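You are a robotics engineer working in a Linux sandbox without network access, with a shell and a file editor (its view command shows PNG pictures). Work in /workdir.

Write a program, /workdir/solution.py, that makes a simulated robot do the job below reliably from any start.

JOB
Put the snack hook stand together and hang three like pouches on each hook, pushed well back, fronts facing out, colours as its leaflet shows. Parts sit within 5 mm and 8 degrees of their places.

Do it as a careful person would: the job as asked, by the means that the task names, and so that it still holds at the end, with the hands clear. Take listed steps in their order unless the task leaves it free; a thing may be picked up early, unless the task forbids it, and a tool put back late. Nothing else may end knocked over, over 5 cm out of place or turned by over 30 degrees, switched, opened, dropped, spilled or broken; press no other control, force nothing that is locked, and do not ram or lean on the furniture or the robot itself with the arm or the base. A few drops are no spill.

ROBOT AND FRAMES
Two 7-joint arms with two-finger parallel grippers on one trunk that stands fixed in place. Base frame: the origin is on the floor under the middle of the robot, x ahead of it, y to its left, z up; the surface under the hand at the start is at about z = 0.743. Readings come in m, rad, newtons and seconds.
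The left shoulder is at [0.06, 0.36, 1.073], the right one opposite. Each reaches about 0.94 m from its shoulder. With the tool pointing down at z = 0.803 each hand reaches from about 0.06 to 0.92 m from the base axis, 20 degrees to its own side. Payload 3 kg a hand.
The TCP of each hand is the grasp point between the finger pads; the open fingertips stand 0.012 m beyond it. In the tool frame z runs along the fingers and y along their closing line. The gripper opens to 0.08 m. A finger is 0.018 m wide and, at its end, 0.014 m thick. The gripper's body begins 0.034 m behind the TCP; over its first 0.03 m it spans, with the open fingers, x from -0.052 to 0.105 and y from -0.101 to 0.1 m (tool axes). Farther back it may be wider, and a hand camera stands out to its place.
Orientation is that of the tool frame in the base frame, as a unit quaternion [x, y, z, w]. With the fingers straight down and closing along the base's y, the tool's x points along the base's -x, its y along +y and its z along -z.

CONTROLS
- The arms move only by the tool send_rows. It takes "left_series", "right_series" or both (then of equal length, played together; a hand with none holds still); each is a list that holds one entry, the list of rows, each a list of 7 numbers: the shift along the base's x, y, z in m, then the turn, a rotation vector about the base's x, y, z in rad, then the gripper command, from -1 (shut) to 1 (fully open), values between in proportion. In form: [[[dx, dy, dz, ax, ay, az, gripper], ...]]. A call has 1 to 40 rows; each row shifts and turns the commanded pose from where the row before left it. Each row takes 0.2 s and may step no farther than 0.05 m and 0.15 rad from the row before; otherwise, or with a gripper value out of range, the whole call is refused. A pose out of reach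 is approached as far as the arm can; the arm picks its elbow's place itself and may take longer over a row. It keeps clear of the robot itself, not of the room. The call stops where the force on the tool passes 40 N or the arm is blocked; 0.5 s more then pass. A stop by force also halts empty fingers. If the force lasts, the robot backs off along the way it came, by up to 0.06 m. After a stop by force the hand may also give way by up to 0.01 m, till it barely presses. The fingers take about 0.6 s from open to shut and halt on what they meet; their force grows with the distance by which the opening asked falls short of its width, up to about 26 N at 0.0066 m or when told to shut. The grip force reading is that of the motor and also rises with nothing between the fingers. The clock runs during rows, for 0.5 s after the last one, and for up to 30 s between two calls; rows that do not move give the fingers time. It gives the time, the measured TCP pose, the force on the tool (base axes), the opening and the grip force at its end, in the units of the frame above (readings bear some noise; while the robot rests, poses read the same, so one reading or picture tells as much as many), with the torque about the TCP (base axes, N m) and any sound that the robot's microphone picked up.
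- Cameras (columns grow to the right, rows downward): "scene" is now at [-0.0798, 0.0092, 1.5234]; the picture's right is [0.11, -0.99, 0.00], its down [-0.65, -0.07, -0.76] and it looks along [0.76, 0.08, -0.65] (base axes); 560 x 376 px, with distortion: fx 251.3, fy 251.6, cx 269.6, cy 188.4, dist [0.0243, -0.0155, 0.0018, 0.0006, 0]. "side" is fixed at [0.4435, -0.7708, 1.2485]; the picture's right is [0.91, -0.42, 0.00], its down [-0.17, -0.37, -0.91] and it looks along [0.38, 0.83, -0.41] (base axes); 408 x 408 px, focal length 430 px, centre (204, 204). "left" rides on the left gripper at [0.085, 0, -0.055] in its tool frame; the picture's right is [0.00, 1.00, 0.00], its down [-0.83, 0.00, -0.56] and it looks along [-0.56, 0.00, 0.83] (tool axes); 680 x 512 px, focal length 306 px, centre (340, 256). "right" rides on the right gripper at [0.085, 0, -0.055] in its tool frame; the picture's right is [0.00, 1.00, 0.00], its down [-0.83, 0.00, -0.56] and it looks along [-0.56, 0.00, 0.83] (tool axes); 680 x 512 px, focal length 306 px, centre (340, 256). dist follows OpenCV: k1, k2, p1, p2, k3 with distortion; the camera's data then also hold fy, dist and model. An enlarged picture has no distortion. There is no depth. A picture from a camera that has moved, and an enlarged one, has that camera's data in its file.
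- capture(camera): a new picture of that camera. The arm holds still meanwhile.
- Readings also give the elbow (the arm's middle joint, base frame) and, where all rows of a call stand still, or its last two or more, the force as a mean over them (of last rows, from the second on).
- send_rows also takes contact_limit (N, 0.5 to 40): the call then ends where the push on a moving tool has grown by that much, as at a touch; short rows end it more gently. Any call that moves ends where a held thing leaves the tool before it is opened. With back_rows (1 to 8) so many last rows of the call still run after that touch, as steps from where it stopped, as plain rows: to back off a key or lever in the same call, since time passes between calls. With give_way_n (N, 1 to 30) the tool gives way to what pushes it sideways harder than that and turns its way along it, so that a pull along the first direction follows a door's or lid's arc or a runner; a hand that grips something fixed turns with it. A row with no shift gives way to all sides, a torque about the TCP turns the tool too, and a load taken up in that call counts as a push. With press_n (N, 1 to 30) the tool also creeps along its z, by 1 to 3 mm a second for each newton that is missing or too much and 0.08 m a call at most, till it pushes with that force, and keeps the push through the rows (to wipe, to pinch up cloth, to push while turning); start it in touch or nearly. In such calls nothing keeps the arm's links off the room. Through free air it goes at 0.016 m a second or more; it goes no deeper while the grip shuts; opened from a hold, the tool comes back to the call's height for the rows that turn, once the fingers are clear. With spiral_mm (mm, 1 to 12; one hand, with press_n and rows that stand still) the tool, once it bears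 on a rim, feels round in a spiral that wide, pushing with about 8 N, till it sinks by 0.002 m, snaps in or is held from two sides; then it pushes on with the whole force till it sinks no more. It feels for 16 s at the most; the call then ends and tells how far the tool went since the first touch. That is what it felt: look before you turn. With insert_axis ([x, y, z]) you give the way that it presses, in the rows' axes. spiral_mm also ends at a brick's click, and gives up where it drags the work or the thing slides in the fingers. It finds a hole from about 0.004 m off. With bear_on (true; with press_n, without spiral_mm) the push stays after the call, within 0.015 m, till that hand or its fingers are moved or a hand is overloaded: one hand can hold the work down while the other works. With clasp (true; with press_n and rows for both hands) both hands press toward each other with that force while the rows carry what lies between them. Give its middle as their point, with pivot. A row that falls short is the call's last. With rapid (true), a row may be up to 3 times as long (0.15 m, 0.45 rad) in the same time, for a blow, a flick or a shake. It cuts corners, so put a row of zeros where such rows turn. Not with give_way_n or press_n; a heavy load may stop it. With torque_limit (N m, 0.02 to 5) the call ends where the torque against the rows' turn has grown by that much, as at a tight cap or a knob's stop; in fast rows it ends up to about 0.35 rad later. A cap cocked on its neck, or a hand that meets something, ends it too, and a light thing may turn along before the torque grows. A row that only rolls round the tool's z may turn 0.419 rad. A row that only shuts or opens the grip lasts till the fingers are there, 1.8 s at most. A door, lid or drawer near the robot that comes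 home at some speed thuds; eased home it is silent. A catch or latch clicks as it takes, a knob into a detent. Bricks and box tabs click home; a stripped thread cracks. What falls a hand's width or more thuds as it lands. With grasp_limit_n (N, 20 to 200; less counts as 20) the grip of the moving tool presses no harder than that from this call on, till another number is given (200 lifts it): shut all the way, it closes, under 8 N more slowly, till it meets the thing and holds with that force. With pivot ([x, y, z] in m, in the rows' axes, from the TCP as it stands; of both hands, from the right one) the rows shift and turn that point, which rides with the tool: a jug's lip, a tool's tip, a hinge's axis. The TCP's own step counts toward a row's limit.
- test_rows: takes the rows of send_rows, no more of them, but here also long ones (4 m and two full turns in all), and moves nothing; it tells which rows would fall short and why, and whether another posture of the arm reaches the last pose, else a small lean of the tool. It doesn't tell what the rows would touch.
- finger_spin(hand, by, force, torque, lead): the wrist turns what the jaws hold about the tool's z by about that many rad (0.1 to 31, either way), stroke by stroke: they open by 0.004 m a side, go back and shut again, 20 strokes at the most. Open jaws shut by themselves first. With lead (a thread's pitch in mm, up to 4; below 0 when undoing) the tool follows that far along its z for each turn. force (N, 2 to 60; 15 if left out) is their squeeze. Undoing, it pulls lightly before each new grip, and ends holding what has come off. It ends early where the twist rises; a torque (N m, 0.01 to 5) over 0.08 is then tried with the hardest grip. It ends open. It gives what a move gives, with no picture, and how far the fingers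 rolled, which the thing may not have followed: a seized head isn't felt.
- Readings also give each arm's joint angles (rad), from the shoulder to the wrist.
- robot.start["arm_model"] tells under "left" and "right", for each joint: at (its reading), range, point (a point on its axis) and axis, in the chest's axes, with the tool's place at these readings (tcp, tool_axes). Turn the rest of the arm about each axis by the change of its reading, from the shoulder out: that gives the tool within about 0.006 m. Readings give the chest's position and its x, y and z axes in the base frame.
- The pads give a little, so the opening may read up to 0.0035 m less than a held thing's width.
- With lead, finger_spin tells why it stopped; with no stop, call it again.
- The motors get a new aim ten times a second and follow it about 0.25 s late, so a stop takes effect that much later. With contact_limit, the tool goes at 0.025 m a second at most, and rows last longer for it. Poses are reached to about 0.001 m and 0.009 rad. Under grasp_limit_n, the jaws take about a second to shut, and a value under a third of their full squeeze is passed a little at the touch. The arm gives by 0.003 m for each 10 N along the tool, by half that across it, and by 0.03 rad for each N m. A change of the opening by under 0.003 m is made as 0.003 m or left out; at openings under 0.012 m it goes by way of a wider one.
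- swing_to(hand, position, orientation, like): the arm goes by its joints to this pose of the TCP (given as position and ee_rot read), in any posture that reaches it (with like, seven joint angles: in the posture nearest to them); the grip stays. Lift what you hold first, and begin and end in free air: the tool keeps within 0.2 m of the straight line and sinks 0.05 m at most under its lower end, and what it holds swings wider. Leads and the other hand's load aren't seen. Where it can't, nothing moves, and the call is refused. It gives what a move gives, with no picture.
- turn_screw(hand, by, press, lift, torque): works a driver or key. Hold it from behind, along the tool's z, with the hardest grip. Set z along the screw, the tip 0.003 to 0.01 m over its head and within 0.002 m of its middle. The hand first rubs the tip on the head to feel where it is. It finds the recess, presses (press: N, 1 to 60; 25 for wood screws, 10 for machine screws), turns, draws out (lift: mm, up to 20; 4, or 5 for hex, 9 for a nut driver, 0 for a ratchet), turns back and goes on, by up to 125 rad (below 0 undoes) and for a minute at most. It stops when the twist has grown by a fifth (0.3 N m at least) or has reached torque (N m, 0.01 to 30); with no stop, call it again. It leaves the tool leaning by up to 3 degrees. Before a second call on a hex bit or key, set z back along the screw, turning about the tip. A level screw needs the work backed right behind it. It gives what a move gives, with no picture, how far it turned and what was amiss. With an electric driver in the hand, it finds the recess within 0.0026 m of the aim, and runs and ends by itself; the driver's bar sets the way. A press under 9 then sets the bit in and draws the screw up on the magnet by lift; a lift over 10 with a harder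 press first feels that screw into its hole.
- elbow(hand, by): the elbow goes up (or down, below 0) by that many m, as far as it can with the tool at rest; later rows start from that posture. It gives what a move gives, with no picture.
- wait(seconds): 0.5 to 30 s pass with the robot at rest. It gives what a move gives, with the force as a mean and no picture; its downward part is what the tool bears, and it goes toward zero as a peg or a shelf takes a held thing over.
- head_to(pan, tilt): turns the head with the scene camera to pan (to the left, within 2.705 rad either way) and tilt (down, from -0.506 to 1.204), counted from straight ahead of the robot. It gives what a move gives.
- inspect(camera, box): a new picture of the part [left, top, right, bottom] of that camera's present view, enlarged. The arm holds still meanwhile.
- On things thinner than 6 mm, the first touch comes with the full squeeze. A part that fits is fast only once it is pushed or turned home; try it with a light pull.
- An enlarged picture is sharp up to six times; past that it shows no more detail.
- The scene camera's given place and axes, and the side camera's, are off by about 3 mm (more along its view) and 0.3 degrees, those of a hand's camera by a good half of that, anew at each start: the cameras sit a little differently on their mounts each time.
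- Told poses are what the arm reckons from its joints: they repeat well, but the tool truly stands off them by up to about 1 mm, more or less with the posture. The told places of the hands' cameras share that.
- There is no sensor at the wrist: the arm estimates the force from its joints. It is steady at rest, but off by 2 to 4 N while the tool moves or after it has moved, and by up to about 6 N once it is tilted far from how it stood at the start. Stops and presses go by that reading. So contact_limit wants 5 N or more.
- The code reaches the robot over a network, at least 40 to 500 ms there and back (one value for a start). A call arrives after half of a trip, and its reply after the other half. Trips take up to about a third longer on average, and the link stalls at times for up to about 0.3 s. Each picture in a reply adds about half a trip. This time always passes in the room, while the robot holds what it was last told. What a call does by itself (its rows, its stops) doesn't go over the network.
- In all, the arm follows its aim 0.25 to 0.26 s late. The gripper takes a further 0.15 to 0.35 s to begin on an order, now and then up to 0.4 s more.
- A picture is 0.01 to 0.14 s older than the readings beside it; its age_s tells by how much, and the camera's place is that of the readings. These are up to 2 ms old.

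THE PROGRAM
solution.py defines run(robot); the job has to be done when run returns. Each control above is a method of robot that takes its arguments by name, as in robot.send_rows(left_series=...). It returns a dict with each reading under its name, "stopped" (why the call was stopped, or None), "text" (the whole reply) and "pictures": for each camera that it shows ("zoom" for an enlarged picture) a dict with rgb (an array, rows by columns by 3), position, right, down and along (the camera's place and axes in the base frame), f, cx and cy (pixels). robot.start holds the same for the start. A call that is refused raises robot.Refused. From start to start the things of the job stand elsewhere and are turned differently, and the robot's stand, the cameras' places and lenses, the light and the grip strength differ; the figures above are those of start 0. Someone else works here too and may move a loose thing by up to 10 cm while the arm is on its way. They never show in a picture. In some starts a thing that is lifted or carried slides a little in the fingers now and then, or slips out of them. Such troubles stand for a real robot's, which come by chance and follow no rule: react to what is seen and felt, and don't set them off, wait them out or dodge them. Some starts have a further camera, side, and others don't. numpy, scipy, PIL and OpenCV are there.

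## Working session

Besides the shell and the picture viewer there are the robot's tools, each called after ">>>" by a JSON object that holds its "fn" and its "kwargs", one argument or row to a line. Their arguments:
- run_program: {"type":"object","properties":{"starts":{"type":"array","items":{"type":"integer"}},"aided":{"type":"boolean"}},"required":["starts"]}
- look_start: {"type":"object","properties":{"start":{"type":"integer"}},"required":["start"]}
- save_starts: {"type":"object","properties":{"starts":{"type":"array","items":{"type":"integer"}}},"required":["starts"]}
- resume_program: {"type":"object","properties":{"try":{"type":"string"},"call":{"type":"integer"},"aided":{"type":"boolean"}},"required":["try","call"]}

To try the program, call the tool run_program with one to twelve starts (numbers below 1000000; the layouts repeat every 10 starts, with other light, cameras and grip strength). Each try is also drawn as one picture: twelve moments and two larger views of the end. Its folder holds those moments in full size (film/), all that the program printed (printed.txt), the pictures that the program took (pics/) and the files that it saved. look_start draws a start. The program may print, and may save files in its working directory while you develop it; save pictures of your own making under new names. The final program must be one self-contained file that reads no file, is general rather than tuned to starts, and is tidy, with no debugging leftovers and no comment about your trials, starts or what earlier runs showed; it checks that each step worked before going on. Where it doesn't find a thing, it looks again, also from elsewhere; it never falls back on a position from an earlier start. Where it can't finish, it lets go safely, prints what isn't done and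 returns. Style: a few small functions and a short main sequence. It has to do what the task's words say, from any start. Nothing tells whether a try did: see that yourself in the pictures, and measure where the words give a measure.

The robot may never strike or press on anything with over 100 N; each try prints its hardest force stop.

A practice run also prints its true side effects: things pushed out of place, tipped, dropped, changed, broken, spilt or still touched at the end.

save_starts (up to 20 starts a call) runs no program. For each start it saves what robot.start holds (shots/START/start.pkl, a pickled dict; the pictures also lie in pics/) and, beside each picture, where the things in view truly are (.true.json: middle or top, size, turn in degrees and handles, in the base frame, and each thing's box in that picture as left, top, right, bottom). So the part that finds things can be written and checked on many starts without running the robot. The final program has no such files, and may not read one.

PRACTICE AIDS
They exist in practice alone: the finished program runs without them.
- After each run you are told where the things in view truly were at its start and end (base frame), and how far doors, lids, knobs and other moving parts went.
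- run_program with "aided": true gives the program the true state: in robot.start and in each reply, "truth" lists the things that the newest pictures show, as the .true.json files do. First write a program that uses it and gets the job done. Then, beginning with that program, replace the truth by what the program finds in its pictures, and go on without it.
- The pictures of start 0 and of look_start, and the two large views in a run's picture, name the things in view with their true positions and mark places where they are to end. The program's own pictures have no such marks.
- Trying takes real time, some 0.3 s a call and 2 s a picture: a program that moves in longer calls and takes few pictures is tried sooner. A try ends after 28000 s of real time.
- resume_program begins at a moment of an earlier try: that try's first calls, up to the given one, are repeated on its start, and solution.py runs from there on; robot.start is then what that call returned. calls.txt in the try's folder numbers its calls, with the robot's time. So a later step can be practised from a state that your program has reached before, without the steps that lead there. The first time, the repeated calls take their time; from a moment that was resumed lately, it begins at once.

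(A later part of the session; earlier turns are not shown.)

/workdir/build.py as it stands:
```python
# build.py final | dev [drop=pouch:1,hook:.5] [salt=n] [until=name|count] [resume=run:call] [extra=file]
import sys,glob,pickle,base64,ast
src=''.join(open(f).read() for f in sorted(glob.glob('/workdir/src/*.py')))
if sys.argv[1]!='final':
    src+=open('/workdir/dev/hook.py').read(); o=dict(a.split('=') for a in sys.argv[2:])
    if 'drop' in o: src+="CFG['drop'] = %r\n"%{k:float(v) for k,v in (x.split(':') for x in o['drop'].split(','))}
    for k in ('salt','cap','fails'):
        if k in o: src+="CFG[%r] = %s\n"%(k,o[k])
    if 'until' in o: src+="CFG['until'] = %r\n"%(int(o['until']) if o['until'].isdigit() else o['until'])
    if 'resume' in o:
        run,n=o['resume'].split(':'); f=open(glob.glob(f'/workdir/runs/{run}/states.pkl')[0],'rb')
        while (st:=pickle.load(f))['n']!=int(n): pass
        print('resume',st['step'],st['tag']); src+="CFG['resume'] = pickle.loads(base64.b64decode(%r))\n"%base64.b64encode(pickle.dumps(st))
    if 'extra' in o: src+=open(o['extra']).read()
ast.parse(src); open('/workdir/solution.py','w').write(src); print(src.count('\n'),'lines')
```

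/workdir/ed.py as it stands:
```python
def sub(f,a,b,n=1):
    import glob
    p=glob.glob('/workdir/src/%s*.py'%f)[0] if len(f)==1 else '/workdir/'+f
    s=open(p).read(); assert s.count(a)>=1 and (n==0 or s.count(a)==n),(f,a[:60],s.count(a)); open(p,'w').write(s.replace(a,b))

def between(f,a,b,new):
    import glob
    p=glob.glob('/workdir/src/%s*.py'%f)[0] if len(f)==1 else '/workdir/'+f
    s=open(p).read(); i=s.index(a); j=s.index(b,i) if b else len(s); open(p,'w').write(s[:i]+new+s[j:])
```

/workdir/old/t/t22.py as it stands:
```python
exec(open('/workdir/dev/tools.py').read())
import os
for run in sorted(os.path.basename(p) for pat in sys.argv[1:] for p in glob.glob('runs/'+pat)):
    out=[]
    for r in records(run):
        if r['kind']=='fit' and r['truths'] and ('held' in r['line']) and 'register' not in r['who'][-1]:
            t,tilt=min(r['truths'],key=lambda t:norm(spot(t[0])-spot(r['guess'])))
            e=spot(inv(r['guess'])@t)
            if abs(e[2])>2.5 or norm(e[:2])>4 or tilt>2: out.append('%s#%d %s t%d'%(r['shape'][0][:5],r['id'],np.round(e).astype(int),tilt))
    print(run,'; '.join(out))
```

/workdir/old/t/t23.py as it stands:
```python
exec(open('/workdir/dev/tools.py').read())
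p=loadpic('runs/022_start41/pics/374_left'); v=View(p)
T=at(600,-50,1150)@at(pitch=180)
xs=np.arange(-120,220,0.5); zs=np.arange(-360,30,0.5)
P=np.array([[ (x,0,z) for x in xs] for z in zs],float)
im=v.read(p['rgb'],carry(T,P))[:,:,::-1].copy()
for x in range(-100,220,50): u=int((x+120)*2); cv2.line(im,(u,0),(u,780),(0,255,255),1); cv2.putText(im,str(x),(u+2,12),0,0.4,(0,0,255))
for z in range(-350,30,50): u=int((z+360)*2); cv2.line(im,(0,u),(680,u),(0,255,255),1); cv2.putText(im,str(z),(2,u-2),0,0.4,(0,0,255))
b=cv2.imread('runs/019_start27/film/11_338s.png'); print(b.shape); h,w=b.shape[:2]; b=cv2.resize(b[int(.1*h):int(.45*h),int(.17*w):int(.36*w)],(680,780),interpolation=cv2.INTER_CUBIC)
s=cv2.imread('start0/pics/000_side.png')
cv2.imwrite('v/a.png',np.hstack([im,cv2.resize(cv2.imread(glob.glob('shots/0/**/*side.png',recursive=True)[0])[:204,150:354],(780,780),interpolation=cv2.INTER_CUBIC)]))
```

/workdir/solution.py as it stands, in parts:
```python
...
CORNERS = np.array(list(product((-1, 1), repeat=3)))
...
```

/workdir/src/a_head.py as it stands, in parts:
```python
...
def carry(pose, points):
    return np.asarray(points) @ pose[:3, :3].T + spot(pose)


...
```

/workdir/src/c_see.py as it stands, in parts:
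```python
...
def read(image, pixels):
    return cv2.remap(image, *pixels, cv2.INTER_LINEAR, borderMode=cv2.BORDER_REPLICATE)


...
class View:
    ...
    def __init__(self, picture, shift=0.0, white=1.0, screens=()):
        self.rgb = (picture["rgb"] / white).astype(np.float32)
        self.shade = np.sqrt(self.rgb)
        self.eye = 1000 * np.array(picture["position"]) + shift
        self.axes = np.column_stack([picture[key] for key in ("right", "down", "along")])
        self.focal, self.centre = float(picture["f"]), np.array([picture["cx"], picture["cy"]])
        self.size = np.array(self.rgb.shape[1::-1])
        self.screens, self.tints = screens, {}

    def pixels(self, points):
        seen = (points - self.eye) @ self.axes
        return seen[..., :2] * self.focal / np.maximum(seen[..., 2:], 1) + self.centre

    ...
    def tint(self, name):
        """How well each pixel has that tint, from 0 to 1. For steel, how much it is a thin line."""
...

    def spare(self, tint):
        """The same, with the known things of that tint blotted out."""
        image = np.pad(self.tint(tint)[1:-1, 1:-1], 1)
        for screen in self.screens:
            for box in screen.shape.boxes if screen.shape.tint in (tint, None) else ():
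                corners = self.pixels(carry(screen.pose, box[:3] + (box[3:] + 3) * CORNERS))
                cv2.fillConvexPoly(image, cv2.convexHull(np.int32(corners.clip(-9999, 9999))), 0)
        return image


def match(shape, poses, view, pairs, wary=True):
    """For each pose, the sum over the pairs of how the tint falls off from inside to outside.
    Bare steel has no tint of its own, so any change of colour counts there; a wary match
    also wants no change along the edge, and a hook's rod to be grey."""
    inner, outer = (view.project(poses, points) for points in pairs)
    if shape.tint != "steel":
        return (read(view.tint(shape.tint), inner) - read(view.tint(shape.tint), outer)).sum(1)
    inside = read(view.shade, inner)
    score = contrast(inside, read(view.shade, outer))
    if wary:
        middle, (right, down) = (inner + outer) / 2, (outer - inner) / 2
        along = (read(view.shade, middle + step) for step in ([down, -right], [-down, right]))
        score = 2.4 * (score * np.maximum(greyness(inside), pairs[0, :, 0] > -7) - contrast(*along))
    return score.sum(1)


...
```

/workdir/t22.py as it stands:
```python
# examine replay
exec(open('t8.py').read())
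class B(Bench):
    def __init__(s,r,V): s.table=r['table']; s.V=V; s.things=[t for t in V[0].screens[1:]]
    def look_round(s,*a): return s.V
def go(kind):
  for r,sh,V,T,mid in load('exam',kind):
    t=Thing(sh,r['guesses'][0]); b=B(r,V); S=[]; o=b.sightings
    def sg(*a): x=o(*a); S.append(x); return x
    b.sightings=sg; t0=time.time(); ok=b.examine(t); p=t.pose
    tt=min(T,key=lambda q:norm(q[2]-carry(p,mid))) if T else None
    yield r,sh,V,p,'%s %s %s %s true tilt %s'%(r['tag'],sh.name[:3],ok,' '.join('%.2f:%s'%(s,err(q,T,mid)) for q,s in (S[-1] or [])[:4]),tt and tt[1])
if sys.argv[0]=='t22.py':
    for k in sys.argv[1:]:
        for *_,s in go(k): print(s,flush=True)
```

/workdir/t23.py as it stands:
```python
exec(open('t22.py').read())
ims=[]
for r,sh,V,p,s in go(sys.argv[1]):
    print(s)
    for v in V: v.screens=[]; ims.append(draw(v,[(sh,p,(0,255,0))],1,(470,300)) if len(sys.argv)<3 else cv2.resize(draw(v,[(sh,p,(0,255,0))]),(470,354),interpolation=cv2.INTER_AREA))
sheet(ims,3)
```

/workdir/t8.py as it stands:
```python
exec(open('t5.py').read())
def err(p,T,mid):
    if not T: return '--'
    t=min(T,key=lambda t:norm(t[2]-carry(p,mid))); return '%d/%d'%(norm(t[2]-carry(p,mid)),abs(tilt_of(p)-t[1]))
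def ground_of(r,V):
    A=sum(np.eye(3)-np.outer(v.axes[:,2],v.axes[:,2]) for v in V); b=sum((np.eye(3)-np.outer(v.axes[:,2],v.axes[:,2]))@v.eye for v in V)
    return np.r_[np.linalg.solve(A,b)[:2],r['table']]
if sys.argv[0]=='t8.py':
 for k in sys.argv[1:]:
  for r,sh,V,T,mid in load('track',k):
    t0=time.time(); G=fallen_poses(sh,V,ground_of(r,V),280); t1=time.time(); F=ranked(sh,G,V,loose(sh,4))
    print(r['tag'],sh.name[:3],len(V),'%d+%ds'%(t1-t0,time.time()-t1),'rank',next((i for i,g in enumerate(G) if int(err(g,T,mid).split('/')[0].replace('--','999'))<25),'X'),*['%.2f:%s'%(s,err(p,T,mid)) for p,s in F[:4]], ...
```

```bash
cd /workdir && python - <<'EOF'
from ed import *
between('c','    def spare(self, tint):','def match','''    def spare(self, tint):
        """The same, with the known things of that tint blotted out."""
        if tint not in self.spares:
            image = self.spares[tint] = np.pad(self.tint(tint)[1:-1, 1:-1], 1)
            for screen in self.screens:
                for box in screen.shape.boxes if screen.shape.tint in (tint, None) else ():
                    corners = self.pixels(carry(screen.pose, box[:3] + (box[3:] + 3) * CORNERS))
                    cv2.fillConvexPoly(image, cv2.convexHull(np.int32(corners.clip(-9999, 9999))), 0)
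        return self.spares[tint]


''')
sub('c','self.screens, self.tints = screens, {}','self.screens, self.tints, self.spares = screens, {}, {}')
sub('c','''        return (read(view.tint(shape.tint), inner) - read(view.tint(shape.tint), outer)).sum(1)
''','''        image = view.spare(shape.tint) if wary else view.tint(shape.tint)
        return (read(image, inner) - read(image, outer)).sum(1)
''')
sub('c','''def match(shape, poses, view, pairs, wary=True):
    """For each pose, the sum over the pairs of how the tint falls off from inside to outside.
    Bare steel has no tint of its own, so any change of colour counts there; a wary match
    also wants no change along the edge, and a hook's rod to be grey."""''','''def match(shape, poses, view, pairs, wary):
    """For each pose, the sum over the pairs of how the tint falls off from inside to outside.
    Bare steel has no tint of its own, so any change of colour counts there. A wary match
    leaves out known things, wants no change along a steel edge, and a hook's rod to be grey."""''')
EOF
(timeout 570 python t22.py '76:111 76:117 76:120 76:123 76:131 76:137 76:140 76:150 76:154 76:157 76:160 76:176 76:182 76:185 76:193 76:198 76:202 76:205 76:216 76:220' > o1.txt 2>&1 &) ; timeout 570 python t22.py '50:99 50:296 54:106 54:120 54:161 54:180 58:122 58:168 70:117 70:129 70:132 70:144 70:156 70:168 70:180 70:183 70:200 71:79 71:98 71:101 71:118 71:124 71:127' > o2.txt; sleep 5; cat o1.txt o2.txt | cut -d' ' -f1-5,9-
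```

```text
76:111 gre False 0.01:-- 0.00:-- tilt None
76:117 gre False 0.15:-- 0.15:-- tilt None
76:120 gre False 0.19:-- 0.15:-- tilt None
76:123 gre False 0.21:-- 0.20:-- tilt None
76:131 gre False 0.00:-- 0.00:-- tilt None
76:137 gre False 0.17:-- 0.16:-- tilt None
76:140 gre False 0.12:-- 0.12:-- tilt None
76:150 gre False 0.06:-- 0.06:-- tilt None
76:154 gre False 0.18:-- 0.17:-- tilt None
76:157 gre False 0.15:-- 0.14:-- tilt None
76:160 gre False 0.16:-- 0.14:-- tilt None
76:176 gre False 0.00:-- 0.00:-- tilt None
76:182 gre False 0.10:-- 0.09:-- tilt None
76:185 gre False 0.19:-- 0.19:-- tilt None
76:193 gre False 0.24:-- 0.23:-- tilt None
76:198 gre False 0.02:-- 0.01:-- tilt None
76:202 gre False 0.15:-- 0.15:-- tilt None
76:205 gre False 0.20:-- 0.19:-- tilt None
76:216 gre False 0.18:-- 0.14:-- tilt None
76:220 gre True 0.34:-- 0.29:-- tilt None
50:99 gre True 0.56:1/1 0.54:1/1 tilt 96
50:296 yel True 0.45:3/1 0.44:2/0 tilt 88
54:106 gre True 0.64:3/1 0.63:3/1 tilt 95
54:120 red True 0.36:0/5 0.35:0/5 tilt 43
54:161 gre True 0.56:2/1 0.56:2/1 tilt 88
54:180 red True 0.55:1/1 0.53:1/2 tilt 96
58:122 gre True 0.52:1/2 0.52:1/2 tilt 0
58:168 gre True 0.55:1/1 0.53:1/1 tilt 95
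70:117 yel True 0.43:1/1 0.42:1/1 tilt 0
70:129 gre True 0.45:3/0 0.44:3/0 tilt 88
70:132 gre True 0.53:2/3 0.52:2/2 tilt 0
70:144 red True 0.50:2/0 0.48:2/0 tilt 0
70:156 yel True 0.47:1/2 0.47:1/1 tilt 0
70:168 red True 0.60:1/0 0.59:1/0 tilt 0
70:180 gre True 0.45:3/1 0.44:2/1 tilt 0
70:183 gre True 0.49:1/0 0.48:1/2 tilt 0
70:200 red True 0.53:1/0 0.53:1/0 tilt 8
71:79 yel True 0.46:1/2 0.45:1/2 tilt 0
71:98 red True 0.56:1/0 0.55:1/0 tilt 0
71:101 red True 0.43:1/1 0.42:1/1 tilt 0
71:118 yel True 0.52:2/0 0.50:1/0 tilt 90
71:124 yel True 0.51:2/0 0.50:2/0 tilt 91
71:127 yel True 0.58:3/0 0.58:3/0 tilt 91
```

```bash
cd /workdir && python t23.py '76:220' full
```

```text
76:220 gre True 0.34:-- 0.29:-- 0.24:-- 0.24:-- true tilt None
```

View /workdir/v/a.png

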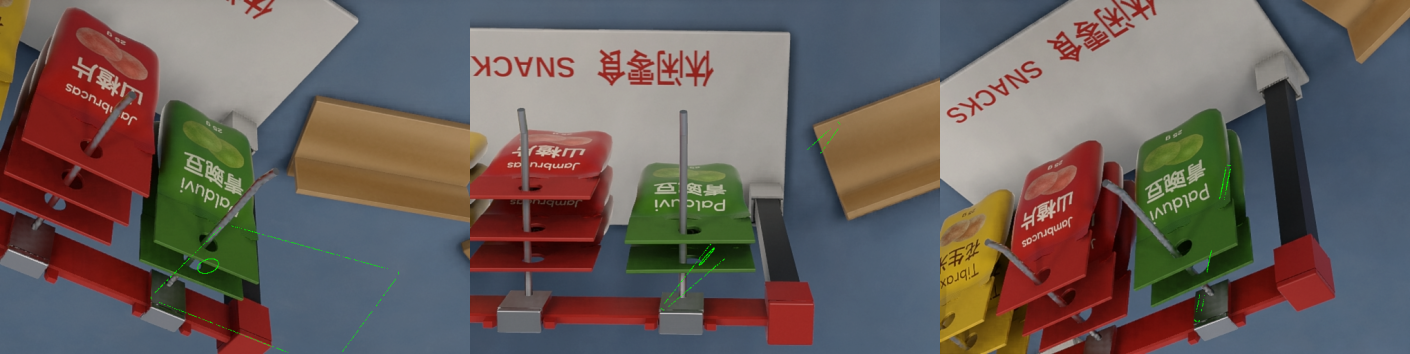

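```bash
cd /workdir && cp -r src old/src_034 && python build.py dev cap=2200
```

```text
1480 lines
```

>>> {"fn": "run_program", "kwargs": {
  "starts": [80,81,82,83,84,85,86,87,88,89],
  "aided": true
}}

```text
start 80: the program ran to its end; ended at 974 s after 597 calls; force stops 0; side effects: none; picture: runs/034_start80/film.png
truly, at the start (base frame, m): hook stand base middle [0.741, 0.129, 0.759], turned -91.0 degrees; square upright middle [0.65, 0.613, 0.852], turned -79.0 degrees; square upright middle [0.662, 0.554, 0.852], turned -79.0 degrees; cross bar middle [0.913, 0.342, 0.756], turned -104.0 degrees; display hook middle [0.67, 0.424, 0.773], turned -57.0 degrees; pea snack pouch middle [0.733, -0.219, 0.801], turned -81.0 degrees; pea snack pouch middle [0.798, -0.283, 0.801], turned -81.0 degrees; pea snack pouch middle [0.831, -0.131, 0.801], turned -81.0 degrees; display hook middle [0.697, 0.382, 0.773], turned -57.0 degrees; haw sweet pouch middle [0.743, -0.291, 0.801], turned -81.0 degrees; haw sweet pouch middle [0.776, -0.139, 0.801], turned -81.0 degrees; haw sweet pouch middle [0.841, -0.203, 0.801], turned -81.0 degrees; display hook middle [0.725, 0.34, 0.773], turned -57.0 degrees; peanut snack pouch middle [0.722, -0.147, 0.801], turned -81.0 degrees; peanut snack pouch middle [0.787, -0.211, 0.801], turned -81.0 degrees; peanut snack pouch middle [0.852, -0.275, 0.801], turned -81.0 degrees
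truly, at the end (base frame, m): hook stand base middle [0.648, 0.117, 0.759], turned -89.0 degrees; square upright middle [0.694, 0.252, 0.848], turned -89.0 degrees; square upright middle [0.698, -0.018, 0.848], turned -89.0 degrees; cross bar middle [0.692, 0.117, 0.94], turned 91.0 degrees; display hook middle [0.642, 0.196, 0.935], turned -89.0 degrees; pea snack pouch middle [0.672, 0.199, 0.883], turned -89.0 degrees; pea snack pouch middle [0.655, 0.199, 0.881], turned -89.0 degrees; pea snack pouch middle [0.633, 0.198, 0.878], turned -89.0 degrees; display hook middle [0.643, 0.117, 0.935], turned -89.0 degrees; haw sweet pouch middle [0.673, 0.119, 0.883], turned -89.0 degrees; haw sweet pouch middle [0.655, 0.119, 0.881], turned -89.0 degrees; haw sweet pouch middle [0.634, 0.117, 0.878], turned -89.0 degrees; display hook middle [0.644, 0.036, 0.935], turned -89.0 degrees; peanut snack pouch middle [0.674, 0.038, 0.883], turned -89.0 degrees; peanut snack pouch middle [0.657, 0.038, 0.881], turned -89.0 degrees; peanut snack pouch middle [0.636, 0.037, 0.879], turned -89.0 degrees

start 81: the program ran to its end; ended at 1099 s after 681 calls; force stops 0; side effects: none; picture: runs/034_start81/film.png
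truly, at the start (base frame, m): hook stand base middle [0.783, 0.034, 0.767], turned -93.0 degrees; square upright middle [0.74, 0.528, 0.86], turned -64.0 degrees; square upright middle [0.767, 0.474, 0.86], turned -64.0 degrees; cross bar middle [0.923, 0.383, 0.764], turned -68.0 degrees; display hook middle [0.765, 0.353, 0.781], turned -121.0 degrees; pea snack pouch middle [0.746, -0.285, 0.809], turned -101.0 degrees; pea snack pouch middle [0.785, -0.367, 0.809], turned -101.0 degrees; pea snack pouch middle [0.868, -0.235, 0.809], turned -101.0 degrees; display hook middle [0.739, 0.31, 0.781], turned -121.0 degrees; haw sweet pouch middle [0.731, -0.356, 0.809], turned -101.0 degrees; haw sweet pouch middle [0.814, -0.224, 0.809], turned -101.0 degrees; haw sweet pouch middle [0.853, -0.307, 0.809], turned -101.0 degrees; display hook middle [0.713, 0.267, 0.781], turned -121.0 degrees; peanut snack pouch middle [0.76, -0.213, 0.809], turned -101.0 degrees; peanut snack pouch middle [0.799, -0.296, 0.809], turned -101.0 degrees; peanut snack pouch middle [0.839, -0.378, 0.809], turned -101.0 degrees
truly, at the end (base frame, m): hook stand base middle [0.737, 0.055, 0.767], turned -93.0 degrees; square upright middle [0.791, 0.187, 0.856], turned -93.0 degrees; square upright middle [0.776, -0.082, 0.856], turned -93.0 degrees; cross bar middle [0.781, 0.052, 0.948], turned 87.0 degrees; display hook middle [0.736, 0.134, 0.943], turned -93.0 degrees; pea snack pouch middle [0.767, 0.133, 0.891], turned -93.0 degrees; pea snack pouch middle [0.749, 0.134, 0.889], turned -93.0 degrees; pea snack pouch middle [0.728, 0.135, 0.887], turned -94.0 degrees; display hook middle [0.731, 0.055, 0.943], turned -93.0 degrees; haw sweet pouch middle [0.762, 0.054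, 0.891], turned -93.0 degrees; haw sweet pouch middle [0.745, 0.055, 0.889], turned -93.0 degrees; haw sweet pouch middle [0.724, 0.055, 0.887], turned -93.0 degrees; display hook middle [0.727, -0.025, 0.943], turned -93.0 degrees; peanut snack pouch middle [0.757, -0.027, 0.891], turned -93.0 degrees; peanut snack pouch middle [0.74, -0.026, 0.889], turned -93.0 degrees; peanut snack pouch middle [0.72, -0.024, 0.887], turned -93.0 degrees

start 82: the program ran to its end; ended at 887 s after 493 calls; force stops 0; side effects: none; picture: runs/034_start82/film.png
truly, at the start (base frame, m): hook stand base middle [0.719, 0.016, 0.763], turned -89.0 degrees; square upright middle [0.813, 0.467, 0.856], turned -110.0 degrees; square upright middle [0.792, 0.41, 0.856], turned -110.0 degrees; cross bar middle [0.918, 0.356, 0.76], turned -84.0 degrees; display hook middle [0.751, 0.322, 0.777], turned -100.0 degrees; pea snack pouch middle [0.769, -0.284, 0.805], turned -115.0 degrees; pea snack pouch middle [0.787, -0.374, 0.805], turned -115.0 degrees; pea snack pouch middle [0.899, -0.265, 0.805], turned -115.0 degrees; display hook middle [0.743, 0.273, 0.777], turned -100.0 degrees; haw sweet pouch middle [0.738, -0.35, 0.805], turned -115.0 degrees; haw sweet pouch middle [0.849, -0.241, 0.805], turned -115.0 degrees; haw sweet pouch middle [0.868, -0.331, 0.805], turned -115.0 degrees; display hook middle [0.735, 0.224, 0.777], turned -100.0 degrees; peanut snack pouch middle [0.799, -0.218, 0.805], turned -115.0 degrees; peanut snack pouch middle [0.818, -0.307, 0.805], turned -115.0 degrees; peanut snack pouch middle [0.837, -0.397, 0.805], turned -115.0 degrees
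truly, at the end (base frame, m): hook stand base middle [0.719, 0.016, 0.763], turned -89.0 degrees; square upright middle [0.765, 0.151, 0.852], turned -89.0 degrees; square upright middle [0.768, -0.119, 0.852], turned -89.0 degrees; cross bar middle [0.764, 0.016, 0.945], turned 91.0 degrees; display hook middle [0.713, 0.095, 0.939], turned -89.0 degrees; pea snack pouch middle [0.744, 0.098, 0.887], turned -89.0 degrees; pea snack pouch middle [0.786, -0.373, 0.805], turned -115.0 degrees; pea snack pouch middle [0.897, -0.263, 0.805], turned -114.0 degrees; display hook middle [0.714, 0.015, 0.939], turned -89.0 degrees; haw sweet pouch middle [0.745, 0.018, 0.887], turned -90.0 degrees; haw sweet pouch middle [0.728, 0.018, 0.886], turned -89.0 degrees; haw sweet pouch middle [0.866, -0.33, 0.805], turned -114.0 degrees; display hook middle [0.715, -0.065, 0.939], turned -89.0 degrees; peanut snack pouch middle [0.746, -0.063, 0.888], turned -89.0 degrees; peanut snack pouch middle [0.816, -0.306, 0.805], turned -114.0 degrees; peanut snack pouch middle [0.836, -0.396, 0.805], turned -114.0 degrees

start 83: the program ran to its end; ended at 1209 s after 782 calls; force stops 0; side effects: none; picture: runs/034_start83/film.png
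truly, at the start (base frame, m): hook stand base middle [0.815, 0.141, 0.767], turned -82.0 degrees; square upright middle [0.657, 0.586, 0.86], turned -111.0 degrees; square upright middle [0.636, 0.53, 0.86], turned -111.0 degrees; cross bar middle [0.947, 0.402, 0.764], turned -101.0 degrees; display hook middle [0.579, 0.415, 0.781], turned -72.0 degrees; pea snack pouch middle [0.694, -0.189, 0.809], turned -73.0 degrees; pea snack pouch middle [0.768, -0.243, 0.809], turned -73.0 degrees; pea snack pouch middle [0.779, -0.087, 0.809], turned -73.0 degrees; display hook middle [0.594, 0.368, 0.781], turned -72.0 degrees; haw sweet pouch middle [0.715, -0.259, 0.809], turned -73.0 degrees; haw sweet pouch middle [0.726, -0.103, 0.809], turned -73.0 degrees; haw sweet pouch middle [0.8, -0.157, 0.809], turned -73.0 degrees; display hook middle [0.61, 0.32, 0.781], turned -72.0 degrees; peanut snack pouch middle [0.673, -0.119, 0.809], turned -73.0 degrees; peanut snack pouch middle [0.747, -0.173, 0.809], turned -73.0 degrees; peanut snack pouch middle [0.821, -0.227, 0.809], turned -73.0 degrees
truly, at the end (base frame, m): hook stand base middle [0.721, 0.129, 0.767], turned -82.0 degrees; square upright middle [0.749, 0.269, 0.856], turned -82.0 degrees; square upright middle [0.785, 0.001, 0.856], turned -82.0 degrees; cross bar middle [0.764, 0.134, 0.949], turned -82.0 degrees; display hook middle [0.704, 0.207, 0.943], turned -82.0 degrees; pea snack pouch middle [0.735, 0.214, 0.891], turned -82.0 degrees; pea snack pouch middle [0.718, 0.211, 0.889], turned -82.0 degrees; pea snack pouch middle [0.697, 0.208, 0.887], turned -82.0 degrees; display hook middle [0.715, 0.127, 0.943], turned -82.0 degrees; haw sweet pouch middle [0.751, 0.134, 0.892], turned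 -82.0 degrees; haw sweet pouch middle [0.729, 0.131, 0.889], turned -82.0 degrees; haw sweet pouch middle [0.707, 0.127, 0.887], turned -82.0 degrees; display hook middle [0.726, 0.048, 0.943], turned -82.0 degrees; peanut snack pouch middle [0.756, 0.054, 0.891], turned -82.0 degrees; peanut snack pouch middle [0.738, 0.052, 0.889], turned -82.0 degrees; peanut snack pouch middle [0.718, 0.049, 0.887], turned -82.0 degrees

start 84: the program ran to its end; ended at 1135 s after 659 calls; force stops 0; side effects: none; picture: runs/034_start84/film.png
truly, at the start (base frame, m): hook stand base middle [0.808, 0.138, 0.753], turned -90.0 degrees; square upright middle [0.734, 0.606, 0.846], turned -108.0 degrees; square upright middle [0.715, 0.549, 0.846], turned -108.0 degrees; cross bar middle [0.846, 0.477, 0.75], turned -81.0 degrees; display hook middle [0.67, 0.455, 0.767], turned -82.0 degrees; pea snack pouch middle [0.657, -0.177, 0.795], turned -88.0 degrees; pea snack pouch middle [0.715, -0.248, 0.795], turned -88.0 degrees; pea snack pouch middle [0.765, -0.101, 0.795], turned -88.0 degrees; display hook middle [0.677, 0.405, 0.767], turned -82.0 degrees; haw sweet pouch middle [0.66, -0.25, 0.795], turned -88.0 degrees; haw sweet pouch middle [0.71, -0.102, 0.795], turned -88.0 degrees; haw sweet pouch middle [0.767, -0.173, 0.795], turned -88.0 degrees; display hook middle [0.684, 0.356, 0.767], turned -82.0 degrees; peanut snack pouch middle [0.655, -0.104, 0.795], turned -88.0 degrees; peanut snack pouch middle [0.712, -0.175, 0.795], turned -88.0 degrees; peanut snack pouch middle [0.77, -0.246, 0.795], turned -88.0 degrees
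truly, at the end (base frame, m): hook stand base middle [0.713, 0.132, 0.753], turned -82.0 degrees; square upright middle [0.741, 0.273, 0.842], turned -82.0 degrees; square upright middle [0.779, 0.005, 0.842], turned -82.0 degrees; cross bar middle [0.757, 0.138, 0.934], turned -82.0 degrees; display hook middle [0.696, 0.211, 0.928], turned -82.0 degrees; pea snack pouch middle [0.726, 0.217, 0.877], turned -82.0 degrees; pea snack pouch middle [0.708, 0.215, 0.875], turned -82.0 degrees; pea snack pouch middle [0.687, 0.212, 0.872], turned -82.0 degrees; display hook middle [0.708, 0.131, 0.928], turned -82.0 degrees; haw sweet pouch middle [0.736, 0.137, 0.877], turned -82.0 degrees; haw sweet pouch middle [0.718, 0.135, 0.875], turned -82.0 degrees; haw sweet pouch middle [0.698, 0.132, 0.872], turned -82.0 degrees; display hook middle [0.719, 0.052, 0.928], turned -82.0 degrees; peanut snack pouch middle [0.748, 0.058, 0.877], turned -82.0 degrees; peanut snack pouch middle [0.731, 0.056, 0.875], turned -82.0 degrees; peanut snack pouch middle [0.709, 0.053, 0.872], turned -82.0 degrees

start 85: the program ran to its end; ended at 838 s after 614 calls; force stops 0; side effects: none; picture: runs/034_start85/film.png
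truly, at the start (base frame, m): hook stand base middle [0.751, 0.128, 0.752], turned -84.0 degrees; square upright middle [0.538, 0.449, 0.845], turned -72.0 degrees; square upright middle [0.556, 0.392, 0.845], turned -72.0 degrees; cross bar middle [0.876, 0.328, 0.749], turned -70.0 degrees; display hook middle [0.697, 0.419, 0.767], turned -70.0 degrees; pea snack pouch middle [0.69, -0.236, 0.794], turned -84.0 degrees; pea snack pouch middle [0.752, -0.303, 0.794], turned -84.0 degrees; pea snack pouch middle [0.793, -0.153, 0.794], turned -84.0 degrees; display hook middle [0.714, 0.372, 0.767], turned -70.0 degrees; haw sweet pouch middle [0.697, -0.308, 0.794], turned -84.0 degrees; haw sweet pouch middle [0.738, -0.158, 0.794], turned -84.0 degrees; haw sweet pouch middle [0.8, -0.226, 0.794], turned -84.0 degrees; display hook middle [0.73, 0.325, 0.767], turned -70.0 degrees; peanut snack pouch middle [0.684, -0.163, 0.794], turned -84.0 degrees; peanut snack pouch middle [0.745, -0.231, 0.794], turned -84.0 degrees; peanut snack pouch middle [0.806, -0.298, 0.794], turned -84.0 degrees
truly, at the end (base frame, m): hook stand base middle [0.743, 0.085, 0.752], turned -89.0 degrees; square upright middle [0.789, 0.22, 0.842], turned -89.0 degrees; square upright middle [0.793, -0.05, 0.842], turned -89.0 degrees; cross bar middle [0.788, 0.085, 0.934], turned 91.0 degrees; display hook middle [0.737, 0.164, 0.928], turned -89.0 degrees; pea snack pouch middle [0.767, 0.165, 0.876], turned -89.0 degrees; pea snack pouch middle [0.749, 0.165, 0.874], turned -89.0 degrees; pea snack pouch middle [0.728, 0.163, 0.872], turned -89.0 degrees; display hook middle [0.738, 0.084, 0.928], turned -89.0 degrees; haw sweet pouch middle [0.772, 0.087, 0.877], turned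 -89.0 degrees; haw sweet pouch middle [0.752, 0.085, 0.874], turned -89.0 degrees; haw sweet pouch middle [0.729, 0.084, 0.872], turned -89.0 degrees; display hook middle [0.739, 0.004, 0.928], turned -89.0 degrees; peanut snack pouch middle [0.77, 0.007, 0.876], turned -89.0 degrees; peanut snack pouch middle [0.753, 0.005, 0.874], turned -89.0 degrees; peanut snack pouch middle [0.731, 0.004, 0.872], turned -89.0 degrees

start 86: the program ran to its end; ended at 811 s after 588 calls; force stops 0; side effects: none; picture: runs/034_start86/film.png
truly, at the start (base frame, m): hook stand base middle [0.772, 0.027, 0.76], turned -92.0 degrees; square upright middle [0.781, 0.536, 0.853], turned -108.0 degrees; square upright middle [0.762, 0.479, 0.853], turned -108.0 degrees; cross bar middle [0.886, 0.425, 0.757], turned -86.0 degrees; display hook middle [0.692, 0.344, 0.774], turned -69.0 degrees; pea snack pouch middle [0.765, -0.284, 0.802], turned -110.0 degrees; pea snack pouch middle [0.792, -0.372, 0.802], turned -110.0 degrees; pea snack pouch middle [0.894, -0.254, 0.802], turned -110.0 degrees; display hook middle [0.71, 0.297, 0.774], turned -69.0 degrees; haw sweet pouch middle [0.74, -0.353, 0.802], turned -110.0 degrees; haw sweet pouch middle [0.842, -0.235, 0.802], turned -110.0 degrees; haw sweet pouch middle [0.868, -0.322, 0.802], turned -110.0 degrees; display hook middle [0.728, 0.251, 0.774], turned -69.0 degrees; peanut snack pouch middle [0.791, -0.216, 0.802], turned -110.0 degrees; peanut snack pouch middle [0.817, -0.303, 0.802], turned -110.0 degrees; peanut snack pouch middle [0.843, -0.391, 0.802], turned -110.0 degrees
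truly, at the end (base frame, m): hook stand base middle [0.728, 0.053, 0.76], turned -90.0 degrees; square upright middle [0.776, 0.187, 0.849], turned -90.0 degrees; square upright middle [0.774, -0.083, 0.849], turned -90.0 degrees; cross bar middle [0.772, 0.052, 0.942], turned 90.0 degrees; display hook middle [0.723, 0.132, 0.936], turned -90.0 degrees; pea snack pouch middle [0.754, 0.132, 0.884], turned -91.0 degrees; pea snack pouch middle [0.736, 0.131, 0.882], turned -91.0 degrees; pea snack pouch middle [0.716, 0.132, 0.88], turned -90.0 degrees; display hook middle [0.722, 0.052, 0.936], turned -90.0 degrees; haw sweet pouch middle [0.753, 0.053, 0.884], turned -90.0 degrees; haw sweet pouch middle [0.736, 0.053, 0.882], turned -90.0 degrees; haw sweet pouch middle [0.716, 0.052, 0.88], turned -91.0 degrees; display hook middle [0.722, -0.028, 0.936], turned -90.0 degrees; peanut snack pouch middle [0.754, -0.028, 0.884], turned -91.0 degrees; peanut snack pouch middle [0.736, -0.029, 0.883], turned -91.0 degrees; peanut snack pouch middle [0.715, -0.027, 0.88], turned -90.0 degrees

start 87: the program ran to its end; ended at 839 s after 568 calls; force stops 0; side effects: none; picture: runs/034_start87/film.png
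truly, at the start (base frame, m): hook stand base middle [0.713, 0.061, 0.762], turned -73.0 degrees; square upright middle [0.71, 0.561, 0.855], turned -83.0 degrees; square upright middle [0.718, 0.502, 0.855], turned -83.0 degrees; cross bar middle [0.926, 0.33, 0.759], turned -92.0 degrees; display hook middle [0.669, 0.372, 0.776], turned -94.0 degrees; pea snack pouch middle [0.716, -0.286, 0.804], turned -91.0 degrees; pea snack pouch middle [0.769, -0.36, 0.804], turned -91.0 degrees; pea snack pouch middle [0.828, -0.216, 0.804], turned -91.0 degrees; display hook middle [0.665, 0.323, 0.776], turned -94.0 degrees; haw sweet pouch middle [0.714, -0.359, 0.804], turned -91.0 degrees; haw sweet pouch middle [0.773, -0.215, 0.804], turned -91.0 degrees; haw sweet pouch middle [0.826, -0.289, 0.804], turned -91.0 degrees; display hook middle [0.662, 0.273, 0.776], turned -94.0 degrees; peanut snack pouch middle [0.718, -0.213, 0.804], turned -91.0 degrees; peanut snack pouch middle [0.771, -0.288, 0.804], turned -91.0 degrees; peanut snack pouch middle [0.824, -0.362, 0.804], turned -91.0 degrees
truly, at the end (base frame, m): hook stand base middle [0.713, 0.061, 0.762], turned -73.0 degrees; square upright middle [0.719, 0.204, 0.851], turned -73.0 degrees; square upright middle [0.797, -0.055, 0.851], turned -73.0 degrees; cross bar middle [0.755, 0.073, 0.943], turned -73.0 degrees; display hook middle [0.685, 0.135, 0.937], turned -73.0 degrees; pea snack pouch middle [0.715, 0.145, 0.886], turned -73.0 degrees; pea snack pouch middle [0.698, 0.14, 0.884], turned -73.0 degrees; pea snack pouch middle [0.677, 0.135, 0.881], turned -73.0 degrees; display hook middle [0.707, 0.059, 0.937], turned -73.0 degrees; haw sweet pouch middle [0.737, 0.071, 0.886],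 turned -73.0 degrees; haw sweet pouch middle [0.72, 0.063, 0.884], turned -73.0 degrees; haw sweet pouch middle [0.701, 0.057, 0.881], turned -73.0 degrees; display hook middle [0.731, -0.018, 0.937], turned -73.0 degrees; peanut snack pouch middle [0.759, -0.009, 0.886], turned -73.0 degrees; peanut snack pouch middle [0.743, -0.014, 0.884], turned -74.0 degrees; peanut snack pouch middle [0.723, -0.021, 0.881], turned -73.0 degrees

start 88: the program ran to its end; ended at 997 s after 674 calls; force stops 0; side effects: none; picture: runs/034_start88/film.png
truly, at the start (base frame, m): hook stand base middle [0.793, -0.021, 0.764], turned -82.0 degrees; square upright middle [0.651, 0.46, 0.857], turned -106.0 degrees; square upright middle [0.635, 0.403, 0.857], turned -106.0 degrees; cross bar middle [0.794, 0.347, 0.761], turned -97.0 degrees; display hook middle [0.669, 0.317, 0.779], turned -93.0 degrees; pea snack pouch middle [0.712, -0.341, 0.806], turned -77.0 degrees; pea snack pouch middle [0.782, -0.4, 0.806], turned -77.0 degrees; pea snack pouch middle [0.803, -0.245, 0.806], turned -77.0 degrees; display hook middle [0.667, 0.267, 0.779], turned -93.0 degrees; haw sweet pouch middle [0.729, -0.412, 0.806], turned -77.0 degrees; haw sweet pouch middle [0.75, -0.258, 0.806], turned -77.0 degrees; haw sweet pouch middle [0.819, -0.316, 0.806], turned -77.0 degrees; display hook middle [0.665, 0.217, 0.779], turned -93.0 degrees; peanut snack pouch middle [0.696, -0.27, 0.806], turned -77.0 degrees; peanut snack pouch middle [0.766, -0.329, 0.806], turned -77.0 degrees; peanut snack pouch middle [0.836, -0.388, 0.806], turned -77.0 degrees
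truly, at the end (base frame, m): hook stand base middle [0.706, 0.009, 0.764], turned -87.0 degrees; square upright middle [0.747, 0.146, 0.854], turned -87.0 degrees; square upright middle [0.761, -0.124, 0.854], turned -87.0 degrees; cross bar middle [0.751, 0.011, 0.946], turned 93.0 degrees; display hook middle [0.697, 0.087, 0.94], turned -87.0 degrees; pea snack pouch middle [0.727, 0.091, 0.888], turned -87.0 degrees; pea snack pouch middle [0.71, 0.09, 0.886], turned -87.0 degrees; pea snack pouch middle [0.689, 0.089, 0.884], turned -87.0 degrees; display hook middle [0.701, 0.008, 0.94], turned -87.0 degrees; haw sweet pouch middle [0.731, 0.012, 0.888], turned -87.0 degrees; haw sweet pouch middle [0.714, 0.01, 0.886], turned -87.0 degrees; haw sweet pouch middle [0.692, 0.008, 0.884], turned -87.0 degrees; display hook middle [0.705, -0.072, 0.94], turned -87.0 degrees; peanut snack pouch middle [0.734, -0.069, 0.888], turned -87.0 degrees; peanut snack pouch middle [0.716, -0.069, 0.886], turned -87.0 degrees; peanut snack pouch middle [0.697, -0.072, 0.884], turned -87.0 degrees

start 89: the program ran to its end; ended at 379 s after 170 calls; force stops 0; side effects: none; picture: runs/034_start89/film.png
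truly, at the start (base frame, m): hook stand base middle [0.781, 0.002, 0.762], turned -98.0 degrees; square upright middle [0.688, 0.448, 0.855], turned -99.0 degrees; square upright middle [0.679, 0.388, 0.855], turned -99.0 degrees; cross bar middle [0.909, 0.331, 0.759], turned -99.0 degrees; display hook middle [0.756, 0.319, 0.776], turned -87.0 degrees; pea snack pouch middle [0.768, -0.332, 0.804], turned -113.0 degrees; pea snack pouch middle [0.788, -0.421, 0.804], turned -114.0 degrees; pea snack pouch middle [0.898, -0.309, 0.804], turned -113.0 degrees; display hook middle [0.758, 0.269, 0.776], turned -87.0 degrees; haw sweet pouch middle [0.738, -0.398, 0.804], turned -113.0 degrees; haw sweet pouch middle [0.847, -0.287, 0.804], turned -113.0 degrees; haw sweet pouch middle [0.868, -0.376, 0.804], turned -113.0 degrees; display hook middle [0.76, 0.219, 0.776], turned -87.0 degrees; peanut snack pouch middle [0.797, -0.265, 0.804], turned -113.0 degrees; peanut snack pouch middle [0.818, -0.354, 0.804], turned -113.0 degrees; peanut snack pouch middle [0.839, -0.443, 0.804], turned -114.0 degrees
truly, at the end (base frame, m): hook stand base middle [0.728, 0.038, 0.762], turned -94.0 degrees; square upright middle [0.688, 0.448, 0.855], turned -99.0 degrees; square upright middle [0.769, -0.1, 0.851], turned -94.0 degrees; cross bar middle [0.982, 0.418, 0.759], turned -95.0 degrees; display hook middle [0.756, 0.319, 0.776], turned -87.0 degrees; pea snack pouch middle [0.768, -0.332, 0.804], turned -113.0 degrees; pea snack pouch middle [0.788, -0.421, 0.804], turned -114.0 degrees; pea snack pouch middle [0.898, -0.309, 0.804], turned -113.0 degrees; display hook middle [0.758, 0.269, 0.776], turned -87.0 degrees; haw sweet pouch middle [0.738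, -0.398, 0.804], turned -113.0 degrees; haw sweet pouch middle [0.847, -0.287, 0.804], turned -113.0 degrees; haw sweet pouch middle [0.868, -0.376, 0.804], turned -113.0 degrees; display hook middle [0.76, 0.219, 0.776], turned -87.0 degrees; peanut snack pouch middle [0.797, -0.265, 0.804], turned -113.0 degrees; peanut snack pouch middle [0.818, -0.354, 0.804], turned -113.0 degrees; peanut snack pouch middle [0.839, -0.443, 0.804], turned -114.0 degrees
```

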